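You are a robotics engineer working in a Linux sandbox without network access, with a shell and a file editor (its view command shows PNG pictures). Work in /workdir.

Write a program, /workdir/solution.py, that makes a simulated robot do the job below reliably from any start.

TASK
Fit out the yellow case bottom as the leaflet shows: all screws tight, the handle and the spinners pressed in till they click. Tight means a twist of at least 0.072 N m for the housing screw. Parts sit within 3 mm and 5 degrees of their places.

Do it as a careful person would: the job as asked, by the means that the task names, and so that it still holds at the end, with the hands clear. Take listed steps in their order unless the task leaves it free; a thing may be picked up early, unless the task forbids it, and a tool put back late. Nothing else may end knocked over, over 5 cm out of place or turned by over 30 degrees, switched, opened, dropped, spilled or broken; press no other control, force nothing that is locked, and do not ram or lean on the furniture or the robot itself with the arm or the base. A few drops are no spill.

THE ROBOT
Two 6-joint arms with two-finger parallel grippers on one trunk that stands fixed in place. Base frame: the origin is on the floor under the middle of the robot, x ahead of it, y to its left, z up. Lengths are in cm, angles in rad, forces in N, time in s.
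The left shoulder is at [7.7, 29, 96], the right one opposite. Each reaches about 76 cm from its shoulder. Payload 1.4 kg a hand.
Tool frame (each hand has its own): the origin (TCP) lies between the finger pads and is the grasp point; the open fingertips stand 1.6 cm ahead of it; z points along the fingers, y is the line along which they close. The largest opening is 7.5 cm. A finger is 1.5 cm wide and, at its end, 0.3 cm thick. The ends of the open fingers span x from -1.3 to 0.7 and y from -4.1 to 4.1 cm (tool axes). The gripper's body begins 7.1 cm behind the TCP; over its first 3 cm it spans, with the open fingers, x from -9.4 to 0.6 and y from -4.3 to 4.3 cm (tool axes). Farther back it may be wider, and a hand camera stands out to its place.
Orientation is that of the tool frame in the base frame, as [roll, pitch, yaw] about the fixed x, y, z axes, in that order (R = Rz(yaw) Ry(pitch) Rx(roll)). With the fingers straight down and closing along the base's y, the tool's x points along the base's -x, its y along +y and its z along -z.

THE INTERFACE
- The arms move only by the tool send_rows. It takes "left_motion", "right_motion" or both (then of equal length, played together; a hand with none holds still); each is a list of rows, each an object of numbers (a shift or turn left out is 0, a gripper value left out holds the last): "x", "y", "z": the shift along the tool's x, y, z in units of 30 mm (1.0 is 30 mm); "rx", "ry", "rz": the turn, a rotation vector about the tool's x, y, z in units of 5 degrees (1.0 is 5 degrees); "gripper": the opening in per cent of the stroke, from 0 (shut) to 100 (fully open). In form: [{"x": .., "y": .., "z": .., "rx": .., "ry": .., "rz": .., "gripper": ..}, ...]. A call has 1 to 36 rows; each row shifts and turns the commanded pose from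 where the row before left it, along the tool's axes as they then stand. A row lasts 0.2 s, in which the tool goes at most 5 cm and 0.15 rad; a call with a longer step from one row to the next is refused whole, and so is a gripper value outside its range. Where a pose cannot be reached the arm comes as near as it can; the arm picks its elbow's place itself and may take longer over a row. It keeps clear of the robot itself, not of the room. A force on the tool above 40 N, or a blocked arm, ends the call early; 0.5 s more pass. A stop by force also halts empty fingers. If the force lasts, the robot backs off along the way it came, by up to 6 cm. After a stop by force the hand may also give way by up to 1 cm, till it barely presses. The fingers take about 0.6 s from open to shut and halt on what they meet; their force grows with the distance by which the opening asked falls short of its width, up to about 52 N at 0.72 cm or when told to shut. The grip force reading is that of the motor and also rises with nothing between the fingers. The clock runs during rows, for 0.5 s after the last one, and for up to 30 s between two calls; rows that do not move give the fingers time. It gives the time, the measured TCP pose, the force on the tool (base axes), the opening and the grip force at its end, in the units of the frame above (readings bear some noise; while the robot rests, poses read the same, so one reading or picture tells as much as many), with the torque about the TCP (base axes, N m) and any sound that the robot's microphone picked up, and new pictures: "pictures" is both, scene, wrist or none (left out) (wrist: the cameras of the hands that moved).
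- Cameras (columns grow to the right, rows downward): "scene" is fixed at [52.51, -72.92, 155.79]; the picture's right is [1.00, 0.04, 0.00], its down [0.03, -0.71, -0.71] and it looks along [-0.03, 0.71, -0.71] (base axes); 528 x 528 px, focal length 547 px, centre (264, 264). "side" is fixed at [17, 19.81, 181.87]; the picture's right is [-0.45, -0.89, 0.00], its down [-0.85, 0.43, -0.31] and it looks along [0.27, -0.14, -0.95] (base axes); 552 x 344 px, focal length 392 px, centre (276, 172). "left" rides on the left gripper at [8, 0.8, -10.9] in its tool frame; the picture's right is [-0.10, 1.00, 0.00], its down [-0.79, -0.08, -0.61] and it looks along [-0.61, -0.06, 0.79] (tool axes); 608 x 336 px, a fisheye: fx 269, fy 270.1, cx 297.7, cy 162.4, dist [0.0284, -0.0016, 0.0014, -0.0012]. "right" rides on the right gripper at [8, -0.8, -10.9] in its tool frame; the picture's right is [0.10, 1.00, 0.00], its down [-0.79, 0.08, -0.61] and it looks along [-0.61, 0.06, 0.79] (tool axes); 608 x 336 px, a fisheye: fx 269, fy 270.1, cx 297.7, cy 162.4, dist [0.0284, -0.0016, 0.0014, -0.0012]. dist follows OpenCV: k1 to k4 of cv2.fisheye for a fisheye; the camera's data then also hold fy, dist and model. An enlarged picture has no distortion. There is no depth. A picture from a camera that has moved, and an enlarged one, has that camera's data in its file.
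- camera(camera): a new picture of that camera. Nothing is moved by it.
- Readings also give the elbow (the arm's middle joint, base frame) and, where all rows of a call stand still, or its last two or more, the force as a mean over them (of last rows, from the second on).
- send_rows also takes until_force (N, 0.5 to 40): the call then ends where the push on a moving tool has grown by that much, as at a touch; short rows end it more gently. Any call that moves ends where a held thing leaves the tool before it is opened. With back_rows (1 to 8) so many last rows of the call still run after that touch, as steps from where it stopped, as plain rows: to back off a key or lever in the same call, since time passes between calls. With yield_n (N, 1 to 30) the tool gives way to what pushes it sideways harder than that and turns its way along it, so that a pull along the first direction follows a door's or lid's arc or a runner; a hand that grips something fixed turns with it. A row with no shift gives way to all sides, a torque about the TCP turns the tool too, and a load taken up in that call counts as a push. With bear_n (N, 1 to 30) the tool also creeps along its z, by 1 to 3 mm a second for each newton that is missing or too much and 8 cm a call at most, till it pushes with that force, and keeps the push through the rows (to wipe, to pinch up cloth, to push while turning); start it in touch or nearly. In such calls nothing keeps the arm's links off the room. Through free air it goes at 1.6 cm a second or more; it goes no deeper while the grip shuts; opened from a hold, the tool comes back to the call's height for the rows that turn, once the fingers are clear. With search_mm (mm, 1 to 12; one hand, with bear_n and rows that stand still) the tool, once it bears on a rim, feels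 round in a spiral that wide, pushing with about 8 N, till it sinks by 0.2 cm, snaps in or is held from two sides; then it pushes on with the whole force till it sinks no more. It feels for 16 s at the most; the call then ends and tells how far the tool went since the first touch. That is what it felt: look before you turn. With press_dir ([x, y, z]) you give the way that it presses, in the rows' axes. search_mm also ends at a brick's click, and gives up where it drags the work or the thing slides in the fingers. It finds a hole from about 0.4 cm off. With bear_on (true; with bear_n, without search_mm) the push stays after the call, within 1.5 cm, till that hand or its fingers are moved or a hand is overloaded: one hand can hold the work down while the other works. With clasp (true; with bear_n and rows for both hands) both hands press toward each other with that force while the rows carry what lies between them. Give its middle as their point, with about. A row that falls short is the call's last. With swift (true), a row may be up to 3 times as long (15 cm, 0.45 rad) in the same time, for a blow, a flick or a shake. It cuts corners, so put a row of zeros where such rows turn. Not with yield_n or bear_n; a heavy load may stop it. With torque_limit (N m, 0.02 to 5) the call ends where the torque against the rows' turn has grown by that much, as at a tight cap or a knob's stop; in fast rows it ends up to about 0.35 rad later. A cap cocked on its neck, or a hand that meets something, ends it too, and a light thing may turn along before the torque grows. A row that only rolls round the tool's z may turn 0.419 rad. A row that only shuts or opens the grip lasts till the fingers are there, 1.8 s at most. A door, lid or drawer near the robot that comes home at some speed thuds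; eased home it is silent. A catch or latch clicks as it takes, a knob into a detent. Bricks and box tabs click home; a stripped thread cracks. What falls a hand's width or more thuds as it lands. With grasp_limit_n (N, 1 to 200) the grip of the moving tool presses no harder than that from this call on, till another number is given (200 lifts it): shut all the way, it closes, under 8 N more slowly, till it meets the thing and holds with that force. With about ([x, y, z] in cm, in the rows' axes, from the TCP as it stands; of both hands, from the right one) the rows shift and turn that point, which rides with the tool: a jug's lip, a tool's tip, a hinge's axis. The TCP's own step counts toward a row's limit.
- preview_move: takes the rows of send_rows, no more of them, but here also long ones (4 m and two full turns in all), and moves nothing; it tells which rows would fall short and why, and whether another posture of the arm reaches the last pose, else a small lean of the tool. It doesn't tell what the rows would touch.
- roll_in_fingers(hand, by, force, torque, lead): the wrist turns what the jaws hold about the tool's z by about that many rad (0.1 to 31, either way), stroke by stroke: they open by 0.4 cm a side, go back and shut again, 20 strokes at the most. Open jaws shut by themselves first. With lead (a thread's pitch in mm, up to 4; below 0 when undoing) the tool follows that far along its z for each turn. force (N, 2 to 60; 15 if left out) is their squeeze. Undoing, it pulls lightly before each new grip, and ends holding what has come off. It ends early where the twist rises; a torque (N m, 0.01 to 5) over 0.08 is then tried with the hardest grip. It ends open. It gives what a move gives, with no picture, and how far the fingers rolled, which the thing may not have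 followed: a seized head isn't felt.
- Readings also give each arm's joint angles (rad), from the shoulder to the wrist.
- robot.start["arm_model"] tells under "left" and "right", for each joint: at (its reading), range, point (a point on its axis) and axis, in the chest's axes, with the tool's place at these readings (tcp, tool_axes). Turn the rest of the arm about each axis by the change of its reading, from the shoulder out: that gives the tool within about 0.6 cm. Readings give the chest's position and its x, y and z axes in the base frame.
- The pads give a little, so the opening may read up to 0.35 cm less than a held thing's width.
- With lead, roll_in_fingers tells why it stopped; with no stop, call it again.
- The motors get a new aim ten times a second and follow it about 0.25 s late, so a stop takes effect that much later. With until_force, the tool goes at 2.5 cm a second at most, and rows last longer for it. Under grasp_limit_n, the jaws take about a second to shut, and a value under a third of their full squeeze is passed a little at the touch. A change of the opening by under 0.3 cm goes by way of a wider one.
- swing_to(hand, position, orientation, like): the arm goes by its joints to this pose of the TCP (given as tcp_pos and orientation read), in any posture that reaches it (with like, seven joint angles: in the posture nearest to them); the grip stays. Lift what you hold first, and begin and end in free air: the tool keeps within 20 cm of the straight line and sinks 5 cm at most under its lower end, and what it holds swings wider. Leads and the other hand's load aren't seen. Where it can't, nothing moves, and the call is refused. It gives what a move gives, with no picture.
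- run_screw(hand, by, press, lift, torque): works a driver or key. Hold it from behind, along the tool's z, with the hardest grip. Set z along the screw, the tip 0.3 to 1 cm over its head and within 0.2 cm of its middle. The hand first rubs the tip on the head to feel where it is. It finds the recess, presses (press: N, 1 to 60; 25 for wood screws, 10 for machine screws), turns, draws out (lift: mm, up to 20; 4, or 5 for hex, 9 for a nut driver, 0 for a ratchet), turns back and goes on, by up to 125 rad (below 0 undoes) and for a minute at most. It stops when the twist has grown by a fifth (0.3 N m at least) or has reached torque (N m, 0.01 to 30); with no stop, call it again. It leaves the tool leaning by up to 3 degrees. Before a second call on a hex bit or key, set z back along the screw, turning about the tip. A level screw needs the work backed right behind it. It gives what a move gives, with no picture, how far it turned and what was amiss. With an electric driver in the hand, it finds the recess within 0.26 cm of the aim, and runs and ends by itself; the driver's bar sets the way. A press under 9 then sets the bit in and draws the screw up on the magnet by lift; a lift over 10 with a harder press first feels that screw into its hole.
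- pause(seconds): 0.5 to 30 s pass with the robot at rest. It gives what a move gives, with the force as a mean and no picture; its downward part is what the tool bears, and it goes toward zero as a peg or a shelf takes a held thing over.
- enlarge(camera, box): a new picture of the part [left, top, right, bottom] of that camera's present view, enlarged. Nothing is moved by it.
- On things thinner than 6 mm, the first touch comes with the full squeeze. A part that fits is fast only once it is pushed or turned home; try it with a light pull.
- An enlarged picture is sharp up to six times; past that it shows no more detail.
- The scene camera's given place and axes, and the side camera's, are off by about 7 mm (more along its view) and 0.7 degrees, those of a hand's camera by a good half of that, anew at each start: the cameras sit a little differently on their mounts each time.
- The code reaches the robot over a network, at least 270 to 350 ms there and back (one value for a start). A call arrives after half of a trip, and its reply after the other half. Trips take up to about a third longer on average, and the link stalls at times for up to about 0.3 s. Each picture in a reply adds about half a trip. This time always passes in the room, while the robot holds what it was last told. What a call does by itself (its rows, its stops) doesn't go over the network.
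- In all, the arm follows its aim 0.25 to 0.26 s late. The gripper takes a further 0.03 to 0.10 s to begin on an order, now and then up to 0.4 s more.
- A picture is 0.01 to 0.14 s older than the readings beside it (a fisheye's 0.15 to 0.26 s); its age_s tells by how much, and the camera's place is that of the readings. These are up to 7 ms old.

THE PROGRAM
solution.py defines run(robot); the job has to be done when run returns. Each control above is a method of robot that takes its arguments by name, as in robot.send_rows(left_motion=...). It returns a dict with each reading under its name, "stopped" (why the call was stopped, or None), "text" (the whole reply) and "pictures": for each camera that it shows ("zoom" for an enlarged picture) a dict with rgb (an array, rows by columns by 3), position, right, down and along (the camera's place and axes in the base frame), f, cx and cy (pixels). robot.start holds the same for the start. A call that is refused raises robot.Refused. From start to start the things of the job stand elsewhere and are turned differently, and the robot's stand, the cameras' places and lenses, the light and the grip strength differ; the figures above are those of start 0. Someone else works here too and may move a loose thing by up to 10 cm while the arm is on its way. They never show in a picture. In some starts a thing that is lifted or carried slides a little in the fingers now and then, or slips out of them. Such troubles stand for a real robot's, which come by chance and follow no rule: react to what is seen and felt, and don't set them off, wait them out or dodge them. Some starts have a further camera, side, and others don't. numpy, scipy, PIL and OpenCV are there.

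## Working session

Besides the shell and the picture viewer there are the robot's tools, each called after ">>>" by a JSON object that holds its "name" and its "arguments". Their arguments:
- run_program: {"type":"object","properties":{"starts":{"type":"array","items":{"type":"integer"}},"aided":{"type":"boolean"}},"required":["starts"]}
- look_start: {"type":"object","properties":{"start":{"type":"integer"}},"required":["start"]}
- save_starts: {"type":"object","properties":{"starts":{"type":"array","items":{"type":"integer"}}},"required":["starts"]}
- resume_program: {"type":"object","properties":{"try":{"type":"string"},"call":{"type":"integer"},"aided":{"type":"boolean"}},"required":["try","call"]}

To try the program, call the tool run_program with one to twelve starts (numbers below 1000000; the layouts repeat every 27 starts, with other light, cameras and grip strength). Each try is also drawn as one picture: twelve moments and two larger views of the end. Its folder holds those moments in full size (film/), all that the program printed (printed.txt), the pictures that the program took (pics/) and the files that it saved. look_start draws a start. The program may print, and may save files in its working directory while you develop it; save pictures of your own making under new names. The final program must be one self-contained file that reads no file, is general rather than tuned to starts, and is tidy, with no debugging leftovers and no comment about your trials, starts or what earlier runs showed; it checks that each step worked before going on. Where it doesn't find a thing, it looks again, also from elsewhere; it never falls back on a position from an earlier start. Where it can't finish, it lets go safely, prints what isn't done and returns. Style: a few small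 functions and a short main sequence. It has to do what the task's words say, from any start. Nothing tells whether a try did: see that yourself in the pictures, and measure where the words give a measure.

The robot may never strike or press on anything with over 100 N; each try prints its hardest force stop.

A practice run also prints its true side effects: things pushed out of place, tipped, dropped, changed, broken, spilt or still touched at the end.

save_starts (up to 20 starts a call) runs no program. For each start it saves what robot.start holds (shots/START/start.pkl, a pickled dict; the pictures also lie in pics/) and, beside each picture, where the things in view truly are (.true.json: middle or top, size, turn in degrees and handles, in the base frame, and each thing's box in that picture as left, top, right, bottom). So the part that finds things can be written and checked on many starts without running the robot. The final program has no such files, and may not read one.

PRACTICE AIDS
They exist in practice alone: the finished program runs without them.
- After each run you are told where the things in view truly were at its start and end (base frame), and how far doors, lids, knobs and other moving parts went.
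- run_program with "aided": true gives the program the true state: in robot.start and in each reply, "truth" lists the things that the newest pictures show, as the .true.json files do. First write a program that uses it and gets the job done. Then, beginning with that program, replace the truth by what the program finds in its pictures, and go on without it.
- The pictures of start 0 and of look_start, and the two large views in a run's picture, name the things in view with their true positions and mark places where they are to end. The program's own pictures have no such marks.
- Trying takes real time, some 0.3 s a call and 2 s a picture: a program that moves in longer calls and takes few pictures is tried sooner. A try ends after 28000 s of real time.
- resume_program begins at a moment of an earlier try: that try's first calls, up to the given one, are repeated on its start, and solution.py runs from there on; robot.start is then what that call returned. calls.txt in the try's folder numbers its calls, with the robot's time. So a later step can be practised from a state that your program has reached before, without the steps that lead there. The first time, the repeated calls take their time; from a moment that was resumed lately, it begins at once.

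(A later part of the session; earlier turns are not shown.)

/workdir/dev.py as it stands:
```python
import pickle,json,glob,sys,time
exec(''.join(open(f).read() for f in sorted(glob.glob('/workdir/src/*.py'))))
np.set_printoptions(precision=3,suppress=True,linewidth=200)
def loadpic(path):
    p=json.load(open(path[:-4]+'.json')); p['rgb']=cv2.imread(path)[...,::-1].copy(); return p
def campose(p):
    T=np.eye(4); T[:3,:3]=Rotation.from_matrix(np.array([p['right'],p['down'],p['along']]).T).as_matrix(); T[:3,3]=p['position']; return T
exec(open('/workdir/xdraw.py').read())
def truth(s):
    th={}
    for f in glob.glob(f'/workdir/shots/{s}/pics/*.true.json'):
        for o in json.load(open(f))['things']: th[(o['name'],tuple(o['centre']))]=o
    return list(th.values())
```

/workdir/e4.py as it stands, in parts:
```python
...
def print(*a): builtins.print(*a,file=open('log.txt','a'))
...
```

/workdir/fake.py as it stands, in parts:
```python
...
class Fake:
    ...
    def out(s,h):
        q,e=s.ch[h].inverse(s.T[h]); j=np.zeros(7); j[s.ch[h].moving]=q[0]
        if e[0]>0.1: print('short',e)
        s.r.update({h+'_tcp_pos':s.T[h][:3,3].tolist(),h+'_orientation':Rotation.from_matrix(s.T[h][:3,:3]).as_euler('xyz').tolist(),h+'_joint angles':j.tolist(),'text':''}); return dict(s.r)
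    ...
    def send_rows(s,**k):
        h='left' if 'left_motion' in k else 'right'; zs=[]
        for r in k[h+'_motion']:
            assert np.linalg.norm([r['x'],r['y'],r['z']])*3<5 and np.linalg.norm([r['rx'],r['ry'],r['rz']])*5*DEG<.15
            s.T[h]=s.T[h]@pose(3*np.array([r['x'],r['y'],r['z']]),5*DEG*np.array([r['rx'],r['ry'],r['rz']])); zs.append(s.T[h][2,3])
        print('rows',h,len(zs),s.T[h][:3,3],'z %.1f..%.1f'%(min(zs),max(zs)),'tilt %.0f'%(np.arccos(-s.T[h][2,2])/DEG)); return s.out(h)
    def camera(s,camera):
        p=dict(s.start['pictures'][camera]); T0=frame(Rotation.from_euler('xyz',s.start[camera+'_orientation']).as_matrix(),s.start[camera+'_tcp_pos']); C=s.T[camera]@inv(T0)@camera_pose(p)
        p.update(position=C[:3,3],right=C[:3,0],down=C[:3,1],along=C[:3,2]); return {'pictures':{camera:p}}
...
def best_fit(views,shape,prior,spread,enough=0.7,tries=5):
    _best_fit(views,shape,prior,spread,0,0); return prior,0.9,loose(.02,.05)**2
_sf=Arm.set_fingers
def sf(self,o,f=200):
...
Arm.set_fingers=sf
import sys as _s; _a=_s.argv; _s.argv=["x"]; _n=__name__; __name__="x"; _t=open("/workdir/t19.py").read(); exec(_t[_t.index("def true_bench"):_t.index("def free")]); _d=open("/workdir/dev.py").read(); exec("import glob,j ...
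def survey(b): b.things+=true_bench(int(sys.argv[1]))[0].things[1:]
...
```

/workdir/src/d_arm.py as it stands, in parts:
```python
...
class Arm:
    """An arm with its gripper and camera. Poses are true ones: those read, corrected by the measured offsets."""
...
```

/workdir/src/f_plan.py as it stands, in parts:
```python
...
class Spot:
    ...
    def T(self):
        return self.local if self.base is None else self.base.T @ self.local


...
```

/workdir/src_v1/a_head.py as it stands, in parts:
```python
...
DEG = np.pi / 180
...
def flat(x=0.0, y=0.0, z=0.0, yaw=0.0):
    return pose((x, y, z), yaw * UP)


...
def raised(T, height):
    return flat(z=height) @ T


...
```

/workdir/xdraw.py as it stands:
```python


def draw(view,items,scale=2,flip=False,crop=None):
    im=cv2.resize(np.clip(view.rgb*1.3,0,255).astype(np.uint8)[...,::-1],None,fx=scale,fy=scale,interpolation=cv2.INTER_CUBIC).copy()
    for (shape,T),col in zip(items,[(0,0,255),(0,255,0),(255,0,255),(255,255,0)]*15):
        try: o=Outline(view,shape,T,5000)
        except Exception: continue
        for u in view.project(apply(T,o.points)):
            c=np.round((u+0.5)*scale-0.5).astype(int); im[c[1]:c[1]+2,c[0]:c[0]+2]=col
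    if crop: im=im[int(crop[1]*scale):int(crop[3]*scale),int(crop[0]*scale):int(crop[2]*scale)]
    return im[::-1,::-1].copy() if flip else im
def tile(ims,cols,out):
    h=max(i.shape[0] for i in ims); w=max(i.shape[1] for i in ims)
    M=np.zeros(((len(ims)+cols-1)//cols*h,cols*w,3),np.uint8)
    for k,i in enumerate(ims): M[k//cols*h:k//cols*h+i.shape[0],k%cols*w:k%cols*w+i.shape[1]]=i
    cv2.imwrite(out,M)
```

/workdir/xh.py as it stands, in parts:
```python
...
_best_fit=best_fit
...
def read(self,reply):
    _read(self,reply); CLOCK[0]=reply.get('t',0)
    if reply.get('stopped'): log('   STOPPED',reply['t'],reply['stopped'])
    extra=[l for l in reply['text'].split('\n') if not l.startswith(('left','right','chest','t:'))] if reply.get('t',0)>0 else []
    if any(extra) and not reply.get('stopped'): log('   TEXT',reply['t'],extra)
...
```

```bash
cd /workdir && python3 - <<'E'
s=open('fake.py').read()
s=s.replace("        print('rows',h,","            if 'gripper' in r: s.r[h+'_width']=r['gripper']*.075 or WIDTH[0]\n        if 0: print('rows',h,")
s=s.replace("np.arccos(-s.T[h][2,2])/DEG)); return s.out(h)","np.arccos(-s.T[h][2,2])/DEG))\n        return s.out(h)")
s=s[:s.index("_sf=Arm.set_fingers")]+'''WIDTH=[1]
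_pick=pick
def pick(b,a,p,hold,t): WIDTH[0]=hold.width-.1; _pick(b,a,p,hold,t)
_ts=turn_screw
def turn_screw(*a): WIDTH[0]=.8; _ts(*a); return .3
_sight=sight
def sight(b,a,t,*r,**k):
    v=_sight(b,a,t,*r,**k)
    if t.name=='screw' and t.fitted: t.T=raised(t.T,-.35)
    return v
def snap(*a): pass
def truth_of(*a): pass
def spot(b,v,shape,middle,*a): return [flat(*middle)]
'''+s[s.index("import sys as _s"):]
s=s.replace("_best_fit(views,shape,prior,spread,0,0); return","return").replace("        p=dict(s.start['pictures'][camera]);","        if camera=='scene': return {}\n        p=dict(s.start['pictures'][camera]);")
open('fake.py','w').write(s)
E
rm -f /tmp/log.txt; time python3 fake.py 2 | sort | uniq -c; grep -v "glide\|lower\|bear\|held\|lift" /tmp/log.txt | cut -c1-200 | head -150; tail -5 /tmp/log.txt
```

```text
      2 short [1.01]
      7 swing left [ 26.  42. 101.]
      1 swing left [46.52 11.14 95.86]
      8 swing right [ 26. -42. 101.]
      1 swing right [46.91 -5.36 95.8 ]
CHECKPOINT survey call 34 t 0.0
plan housing [51.7 39.4 74. ] -> [62.97 15.3  78.8 ] goal left tilt 33.0 headings 4.000000000000005 0.1403459180614161 cost 1.90
CHECKPOINT housing34 call 34 t 0.0
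   at part [-0.18 -0.05 -0.37 -0.42  1.58  0.  ]
   closed 4.4 [-0.18 -0.05 -0.37 -0.42  1.58  0.  ] 0.1
   entered? [-0.23  0.06 -0.44  0.44  1.72  0.  ] depth 0.4
   entered? [-0.23  0.06 -0.44  0.44  1.72  0.  ] depth 0.4
   press 3 N: over seat -2.45 clicks 0
   press 3 N: over seat -4.45 clicks 0
   press 3 N: over seat -6.43 clicks 0
   press 3 N: over seat -8.41 clicks 0
   press 3 N: over seat -10.38 clicks 0
   press 3 N: over seat -12.33 clicks 0
   press 3 N: over seat -14.28 clicks 0
   press 3 N: over seat -16.21 clicks 0
   press 3 N: over seat -18.14 clicks 0
   press 3 N: over seat -20.06 clicks 0
   press 3 N: over seat -21.98 clicks 0
   press 3 N: over seat -23.90 clicks 0
   press 3 N: over seat -25.82 clicks 0
   press 3 N: over seat -27.74 clicks 0
  SEATED housing over seat -28.30 clicks 0
plan housing [50.7 28.7 74. ] -> [50.57 15.27 78.8 ] goal left tilt 12.0 headings 91.99999999999997 -89.85965408193859 cost 2.40
CHECKPOINT housing71 call 71 t 0.0
   at part [-0.18  0.01 -0.36  0.07  1.67  0.  ]
   closed 5.5 [-0.18  0.01 -0.36  0.07  1.67  0.  ] 0.1
   MOVED since reading 0.51 0.183
   entered? [-0.24  0.08 -0.29  0.62  1.94  0.  ] depth 0.4
   entered? [-0.24  0.08 -0.29  0.62  1.94  0.  ] depth 0.4
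   press 3 N: over seat -1.47 clicks 0
   press 3 N: over seat -2.63 clicks 0
   press 3 N: over seat -3.79 clicks 0
   press 3 N: over seat -4.95 clicks 0
   press 3 N: over seat -6.10 clicks 0
   press 3 N: over seat -7.24 clicks 0
   press 3 N: over seat -8.37 clicks 0
   press 3 N: over seat -9.50 clicks 0
   press 3 N: over seat -10.63 clicks 0
   press 3 N: over seat -11.74 clicks 0
   press 3 N: over seat -12.85 clicks 0
   press 3 N: over seat -13.96 clicks 0
   press 3 N: over seat -15.06 clicks 0
   press 3 N: over seat -16.16 clicks 0
  SEATED housing over seat -16.45 clicks 0
plan housing [64.1 30.8 74. ] -> [51.3   3.47 78.  ] stand left tilt 29.999999999999996 headings -11.000000000000002 0.1403459180614161 cost 4.19
CHECKPOINT housing107 call 107 t 0.0
   at part [-0.2  -0.   -0.51 -0.01  1.46 -0.  ]
   closed 4.4 [-0.2  -0.   -0.51 -0.01  1.46 -0.  ] 0.1
   entered? [-0.24  0.17 -0.77  1.07  1.55  0.  ] depth 0.0
   entered? [-0.24  0.17 -0.77  1.07  1.55  0.  ] depth 0.0
plan housing [51.    3.68 78.  ] -> [63.03 -8.3  78.8 ] goal right tilt 36.0 headings 0.1256845153584549 0.1403459180614161 cost 2.29
CHECKPOINT housing123 call 123 t 0.0
   at part [-0.12 -0.1  -0.48 -0.96  1.14  0.  ]
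   closed 4.4 [-0.12 -0.1  -0.48 -0.96  1.14  0.  ] 0.0
   entered? [-0.22 -0.09 -0.46 -0.66  1.61  0.  ] depth 0.4
   entered? [-0.22 -0.09 -0.46 -0.66  1.61  0.  ] depth 0.4
   press 3 N: over seat -2.65 clicks 0
   press 3 N: over seat -4.82 clicks 0
   press 3 N: over seat -6.98 clicks 0
   press 3 N: over seat -9.13 clicks 0
   press 3 N: over seat -11.27 clicks 0
   press 3 N: over seat -13.41 clicks 0
   press 3 N: over seat -15.53 clicks 0
   press 3 N: over seat -17.64 clicks 0
   press 3 N: over seat -19.76 clicks 0
   press 3 N: over seat -21.87 clicks 0
   press 3 N: over seat -23.98 clicks 0
   press 3 N: over seat -26.05 clicks 0
   press 3 N: over seat -27.99 clicks 0
   press 3 N: over seat -29.73 clicks 0
  SEATED housing over seat -30.37 clicks 0
draw nearer [75.4 35.3 74. ] [-3.13  2.46  1.99] [-0.38 -0.02 -1.02 -0.09  1.72 -0.  ] q2 0.8632600329403828
   drawn [-3.51 -0.47 -3.44 -0.34  7.88  0.17] [-0.4  1.3 -0.5]
FIND housing [67.42 34.69 74.  ]
FOUND [67.42 34.69 74.  ] -1.7693149861340688e-15
plan housing [67.42 34.69 74.  ] -> [50.63 -8.33 78.8 ] goal left tilt 42.0 headings 0.0 -89.8596540819386 cost 3.56
CHECKPOINT housing172 call 172 t 0.0
   at part [-0.2  -0.02 -0.57 -0.12  1.39 -0.  ]
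   closed 5.5 [-0.2  -0.02 -0.57 -0.12  1.39 -0.  ] 0.1
   entered? [-0.2   0.14 -0.45  1.01  1.44  0.  ] depth 0.4
   entered? [-0.2   0.14 -0.45  1.01  1.44  0.  ] depth 0.4
   press 3 N: over seat -2.46 clicks 0
   press 3 N: over seat -4.47 clicks 0
   press 3 N: over seat -6.47 clicks 0
   press 3 N: over seat -8.46 clicks 0
   press 3 N: over seat -10.44 clicks 0
   press 3 N: over seat -12.41 clicks 0
   press 3 N: over seat -14.38 clicks 0
   press 3 N: over seat -16.34 clicks 0
   press 3 N: over seat -18.30 clicks 0
   press 3 N: over seat -20.26 clicks 0
   press 3 N: over seat -22.22 clicks 0
   press 3 N: over seat -24.11 clicks 0
   press 3 N: over seat -25.89 clicks 0
   press 3 N: over seat -27.53 clicks 0
  SEATED housing over seat -28.12 clicks 0
plan screw [ 36.9  -19.1   75.55] -> [62.98 12.9  79.94] goal left tilt 33.0 headings -49.95437383553926 -9.859654081938597 cost 2.18
CHECKPOINT screw205 call 205 t 0.0
   at part [-0.1   0.16 -0.52  1.24  0.76  0.  ]
   closed 0.8 [-0.1   0.16 -0.52  1.24  0.76  0.  ] 0.1
   entered? [-0.22  0.07 -0.38  0.53  1.68  0.  ] depth 0.47
   entered? [-0.22  0.07 -0.38  0.53  1.68  0.  ] depth 0.47
   press 3 N: over seat -2.44 clicks 0
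   press 3 N: over seat -4.48 clicks 0
   press 3 N: over seat -6.52 clicks 0
   press 3 N: over seat -8.54 clicks 0
   press 3 N: over seat -10.56 clicks 0
   press 3 N: over seat -12.56 clicks 0
   press 3 N: over seat -14.56 clicks 0
   press 3 N: over seat -16.55 clicks 0
   press 3 N: over seat -18.53 clicks 0
   press 3 N: over seat -20.51 clicks 0
   press 3 N: over seat -22.49 clicks 0
   press 3 N: over seat -24.46 clicks 0
   press 3 N: over seat -26.45 clicks 0
   press 3 N: over seat -28.33 clicks 0
  SEATED screw over seat -28.91 clicks 0
CHECKPOINT tighten242 call 242 t 0.0
tighten left tilt 35.999999999999986 [ 30. -10.]
  screw gap 0.32 hole in tool [ 2.21 -0.03  3.96] creep [ 0. -0.  0.]
    turn t0 [-2.17  0.91 -2.51  1.25  5.41 -0.32] lag [  7. -18. -34. -44.  13.   7.] dq [-0.12 -0.11  0.23 -0.24 -0.63 -0.93] F [-0.4  1.3 -0.5] M [0.0, 0.03, -0.05] w 0.8 q2 1.12
  stroke 0 rise 0.32 twist 0.30 True
    back t0 miss [0.42 0.15 1.51] bias [0.17 0.06 0.  ] F [-0.4  1.3 -0.5] q2 0.65
  screw gap -0.03 hole in tool [ 2.06 -0.02  3.74] creep [0. 0. 0.]
    turn t0 [-3.69  1.33 -4.29  2.22  9.1  -0.38] lag [  7. -39. -47. -76.  16.   6.] dq [-0.12 -0.1   0.21 -0.21 -0.63 -0.93] F [-0.4  1.3 -0.5] M [0.0, 0.03, -0.05] w 0.8 q2 1.13
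  stroke 1 rise -0.03 twist 0.30 True
    back t0 miss [0.25 0.1  1.51] bias [0.27 0.1  0.  ] F [-0.4  1.3 -0.5] q2 0.62
  screw gap -0.38 hole in tool [ 2.06 -0.02  3.74] creep [0. 0. 0.]
    turn t0 [-3.69  1.33 -4.29  2.22  9.1  -0.38] lag [  7. -39. -47. -76.  16.   6.] dq [-0.12 -0.1   0.21 -0.21 -0.63 -0.93] F [-0.4  1.3 -0.5] M [0.0, 0.03, -0.05] w 0.8 q2 1.13
  stroke 2 rise -0.38 twist 0.30 True
    back t0 miss [0.15 0.06 1.51] bias [0.33 0.12 0.  ] F [-0.4  1.3 -0.5] q2 0.61
  screw gap -0.73 hole in tool [ 2.06 -0.02  3.74] creep [ 0. -0.  0.]
    turn t0 [-3.69  1.33 -4.29  2.22  9.1  -0.38] lag [  7. -39. -47. -76.  16.   6.] dq [-0.12 -0.1   0.21 -0.21 -0.63 -0.93] F [-0.4  1.3 -0.5] M [0.0, 0.03, -0.05] w 0.8 q2 1.13
  stroke 3 rise -0.73 twist 0.30 True
plan screw [ 36.9  -23.1   75.55] -> [50.58 12.87 79.94] goal left tilt 36.0 headings -49.95437383553926 -9.859654081938597 cost 2.19
CHECKPOINT screw274 call 274 t 0.0
   at part [-0.09  0.17 -0.56  1.24  0.68  0.  ]
   closed 0.8 [-0.09  0.17 -0.56  1.24  0.68  0.  ] 0.1
   entered? [-0.23  0.1  -0.23  0.79  1.87  0.  ] depth 0.47
   entered? [-0.23  0.1  -0.23  0.79  1.87  0.  ] depth 0.47
   press 3 N: over seat -1.82 clicks 0
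   press 3 N: over seat -3.39 clicks 0
   press 3 N: over seat -4.94 clicks 0
   press 3 N: over seat -6.48 clicks 0
   press 3 N: over seat -7.99 clicks 0
   press 3 N: over seat -9.50 clicks 0
   press 3 N: over seat -10.98 clicks 0
   press 3 N: over seat -12.45 clicks 0
   press 3 N: over seat -13.91 clicks 0
   press 3 N: over seat -15.36 clicks 0
   press 3 N: over seat -19.68 clicks 0
    bear (0, 0, -1) [-0.48 -0.22 -0.39 -0.43  0.94  0.07] F [-0.6 -0.3 -0.2] w 4.9
  SEATED spinner over seat -20.07 clicks 0
    lift [ 0. -0.  0. -0. -0. -0.] F [-0.6 -0.3 -0.2] w 6.5
DONE
real	0m58.782s
user	0m57.292s
sys	0m2.114s
```

```bash
cd /workdir && ls && wc -l src/*.py xh.py e20.py && cat mk.sh && cat e20.py && cat xh.py
```

```text
__pycache__
ba1.py
cal0.pkl
dev.py
e1.py
e10.py
e11.py
e12.py
e13.py
e14.py
e15.py
e16.py
e17.py
e18.py
e19.py
e2.py
e20.py
e3.py
e4.py
e5.py
e6.py
e7.py
e8.py
e9.py
fake.py
geo.py
kin.py
lib0.py
mk.sh
models0.py
mont.py
off.py
pics
plot.py
runs
shots
solution.py
src
src_v1
start0
t1.py
t10.py
t11.py
t12.py
t13.py
t14.py
t15.py
t16.py
t17.py
t18.py
t19.py
t2.py
t20.py
t21.py
t22.py
t23.py
t24.py
t25.py
t26.py
t27.py
t28.py
t29.py
t3.py
t30.py
t31.py
t32.py
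t33.py
t34.py
t35.py
t36.py
t4.py
t5.py
t6.py
t7.py
t8.py
t9.py
tools_leaf.py
xdraw.py
xh.py
   73 src/a_head.py
  133 src/b_shapes.py
  241 src/c_vision.py
  201 src/d_arm.py
  234 src/e_bench.py
  101 src/f_plan.py
  144 src/g_act.py
   83 src/h_screw.py
  130 src/i_job.py
   69 xh.py
   38 e20.py
 1447 total
#!/bin/bash
# ./mk.sh eN.py [checkpoint.pkl]
cd /workdir; cat src/*.py xdraw.py xh.py $1 > solution.py
if [ -n "$2" ]; then python3 -c "
import base64,zlib,pickle,sys
b=open('$2','rb').read(); print('resume at call',pickle.loads(b)['n'],file=sys.stderr); print('CK=%r'%base64.b64encode(zlib.compress(b)))" >> solution.py; fi
python3 -m py_compile solution.py
import traceback
_find=find_again
def find_again(bench,thing):
    log('FIND',thing.name,thing.T[:3,3]); truth_of(bench,thing,True)
    try: _find(bench,thing); log('FOUND',thing.T[:3,3],yaw_of(thing.T)/DEG)
    except Trouble as e:
        log('NOT FOUND',e); truth_of(bench,thing,True)
        if thing.name not in PRESS: raise
        bench.things.remove(thing)
def attempt(bench,name,goal):
    if not [p for p in bench.named(name) if not p.fitted]: return None
    try: return install(bench,name,goal)
    except Exception as e:
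        log('GAVE UP',name,traceback.format_exc()[-400:])
        if any(a.held for a in bench.arms): raise
def run(robot):
    bench=begin(robot)
    try:
        if not bench.things:
            case=find_case(bench); calibrate(bench,case); survey(bench); checkpoint(bench,'survey')
        case=bench.named('case')[0]
        on=lambda base,name:([t for t in bench.named(name) if t.base is base and t.fitted]+[None])[0]
        H=[([h for h in bench.named('housing') if h.fitted and np.allclose(h.local[:3,3],POCKETS[k][:3,3])]+[None])[0] or attempt(bench,'housing',Spot(case,POCKETS[k],.4)) for k in (2,3,0,1)]; H=[h for h in H if h]
        for h in H:
            s=on(h,'screw') or attempt(bench,'screw',Spot(h,flat(HOLE_X,0,1.14),FLANGE))
            if s and not getattr(s,'tight',0):
                checkpoint(bench,f'tighten{bench.robot.n}')
                try: tighten(bench,s)
                except Trouble as e: log('GAVE UP tighten',e)
                s.tight=1; truth_of(bench,s)
        on(case,'handle') or attempt(bench,'handle',Spot(case,flat(z=DECK),.9))
        B=[on(h,'bush') or attempt(bench,'bush',Spot(h,flat(BORE_X,0,BLOCK+.3),.9)) for h in H]
        for b in B:
            if b and not on(b,'spinner'): attempt(bench,'spinner',Spot(b,flat(z=.4),1.8))
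        for arm in bench.arms: bench.park(arm)
        log('DONE')
    except Exception:
        log('CRASH',traceback.format_exc()); checkpoint(bench,'crash')


import pickle, time, os
np.set_printoptions(precision=2, suppress=True, linewidth=220)
def log(*a):
    with open('log.txt','a') as f: print(*a,file=f)
NFIT=[0]; CLOCK=[0]
_best_fit=best_fit
def best_fit(views,shape,prior,spread,enough=0.8,tries=6):
    t=time.time(); r=_best_fit(views,shape,prior,spread,enough,tries); NFIT[0]+=1
    name=[k for k,v in globals().items() if v is shape]; d=gap(prior,r[0]); d[3:]/=DEG
    log('   fit%03d'%NFIT[0],name[0] if name else 'x','t=%.0f m=%.2f'%(CLOCK[0],r[1]),'d',d,'sd',np.sqrt(np.diag(r[2]))[:3],'%.1fs'%(time.time()-t))
    cv2.imwrite('fit%03d.jpg'%NFIT[0],draw(views[0],[(shape,r[0])],1 if views[0].dist is None else 1.5,True))
    v=views[0]; nm=lambda sh:[k for k,x in SHAPES.items() if x is sh][0] if any(x is sh for x in SHAPES.values()) else (sh.solids,sh.spacing)
    if shape is not None: pickle.dump(dict(pic={**v.raw,'rgb':cv2.imencode('.jpg',v.raw['rgb'],[1,97])[1]},cam=v.camera,others=[(nm(a),T) for a,T in v.others],shape=nm(shape),prior=prior,spread=spread,res=r,enough=enough),open('fit%03d.pkl'%NFIT[0],'wb'))
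    return r
_vinit=View.__init__
def vinit(self,picture,*a):
    _vinit(self,picture,*a); self.raw=picture
View.__init__=vinit
_read=Arm.read
def read(self,reply):
    _read(self,reply); CLOCK[0]=reply.get('t',0)
    if reply.get('stopped'): log('   STOPPED',reply['t'],reply['stopped'])
    extra=[l for l in reply['text'].split('\n') if not l.startswith(('left','right','chest','t:'))] if reply.get('t',0)>0 else []
    if any(extra) and not reply.get('stopped'): log('   TEXT',reply['t'],extra)
Arm.read=read
_picture=Arm.picture
def picture(self,*a):
    P=self.pose; p,c=_picture(self,*a); d=np.linalg.norm(gap(P,self.pose)[:3])
    if d>0.1: log('   MOVED since reading %.2f'%d,p.get('age_s'))
    return p,c
Arm.picture=picture
class Counted:
    def __init__(s,robot,n=0): s.r,s.n=robot,n; s.start=robot.start; s.Refused=robot.Refused
    def __getattr__(s,name):
        def call(*a,**k):
            s.n+=1; return getattr(s.r,name)(*a,**k)
        return call
SHAPES={k:v for k,v in globals().items() if isinstance(v,Shape)}; SHAPES.update(F0=FINGERS[0],F1=FINGERS[1])
def checkpoint(bench,tag,**extra):
    th=bench.things; ix=lambda t:None if t is None else th.index(t)
    d=dict(table=bench.table,things=[(t.name,[k for k,v in SHAPES.items() if v is t.shape][0],t.T,ix(t.base),{k:v for k,v in t.__dict__.items() if k not in('name','shape','T','base')}) for t in th],
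           arms=[({k:v for k,v in a.__dict__.items() if k not in('robot','held','reply','chain','fisheye')},ix(a.held)) for a in bench.arms],n=bench.robot.n,extra=extra,nfit=NFIT[0],
           start={k:(v if k!='pictures' else {c:{**p,'rgb':np.zeros((1,1,3),np.uint8),'shape':p['rgb'].shape} for c,p in v.items()}) for k,v in START[0].items() if k not in('text','truth')})
    pickle.dump(d,open(f'ck_{tag}.pkl','wb')); log('CHECKPOINT',tag,'call',bench.robot.n,'t',CLOCK[0])
START=[None]
def begin(robot):
    if 'CK' not in globals():
        START[0]=robot.start; return Bench(Counted(robot))
    import base64,zlib; d=pickle.loads(zlib.decompress(base64.b64decode(CK))); r=Counted(robot,d['n']); START[0]=r.start=d['start']
    for p in r.start['pictures'].values(): p['rgb']=np.zeros(p['shape'],np.uint8)
    r.start['text']=''; b=Bench(r); b.table=d['table']; NFIT[0]=d['nfit']
    for name,sh,T,base,rest in d['things']: b.add(name,SHAPES[sh],T).__dict__.update(rest)
    for t,row in zip(b.things,d['things']): t.base=None if row[3] is None else b.things[row[3]]
    for a,(dd,h) in zip(b.arms,d['arms']): a.__dict__.update(dd); a.held=None if h is None else b.things[h]
    return b
def tell_truth(bench,names):
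    r=bench.robot.camera(camera='scene')
    for o in r.get('truth',[]):
        if any(n in o['name'] for n in names): log('   TRUTH',o['name'],o['centre'],o['yaw'],o['tilt'],o['foot_top_z'])
def snap(bench,arm,pt,r,name):
    p,c=arm.picture(pt,r); cv2.imwrite(name+'.jpg',(255*(p['rgb'][::-1,::-1,::-1]/255.)**0.65).astype(np.uint8)); pickle.dump((p,c,arm.pose,arm.width),open(name+'.pkl','wb'))
DD=np.array([1,1,1,57.3,57.3,57.3])
def truth_of(bench,part,wide=False):
    r=bench.robot.camera(camera='scene')
    for o in r.get('truth',[]):
        d=np.linalg.norm(np.array(o['centre'][:2])-part.T[:2,3])
        if 'case' in o['name'] or (o['name'].endswith(part.name) and (wide or d<5)): log('   TRUTH',o['name'],o['centre'],o['yaw'],o['tilt'],o['foot_top_z'])
```

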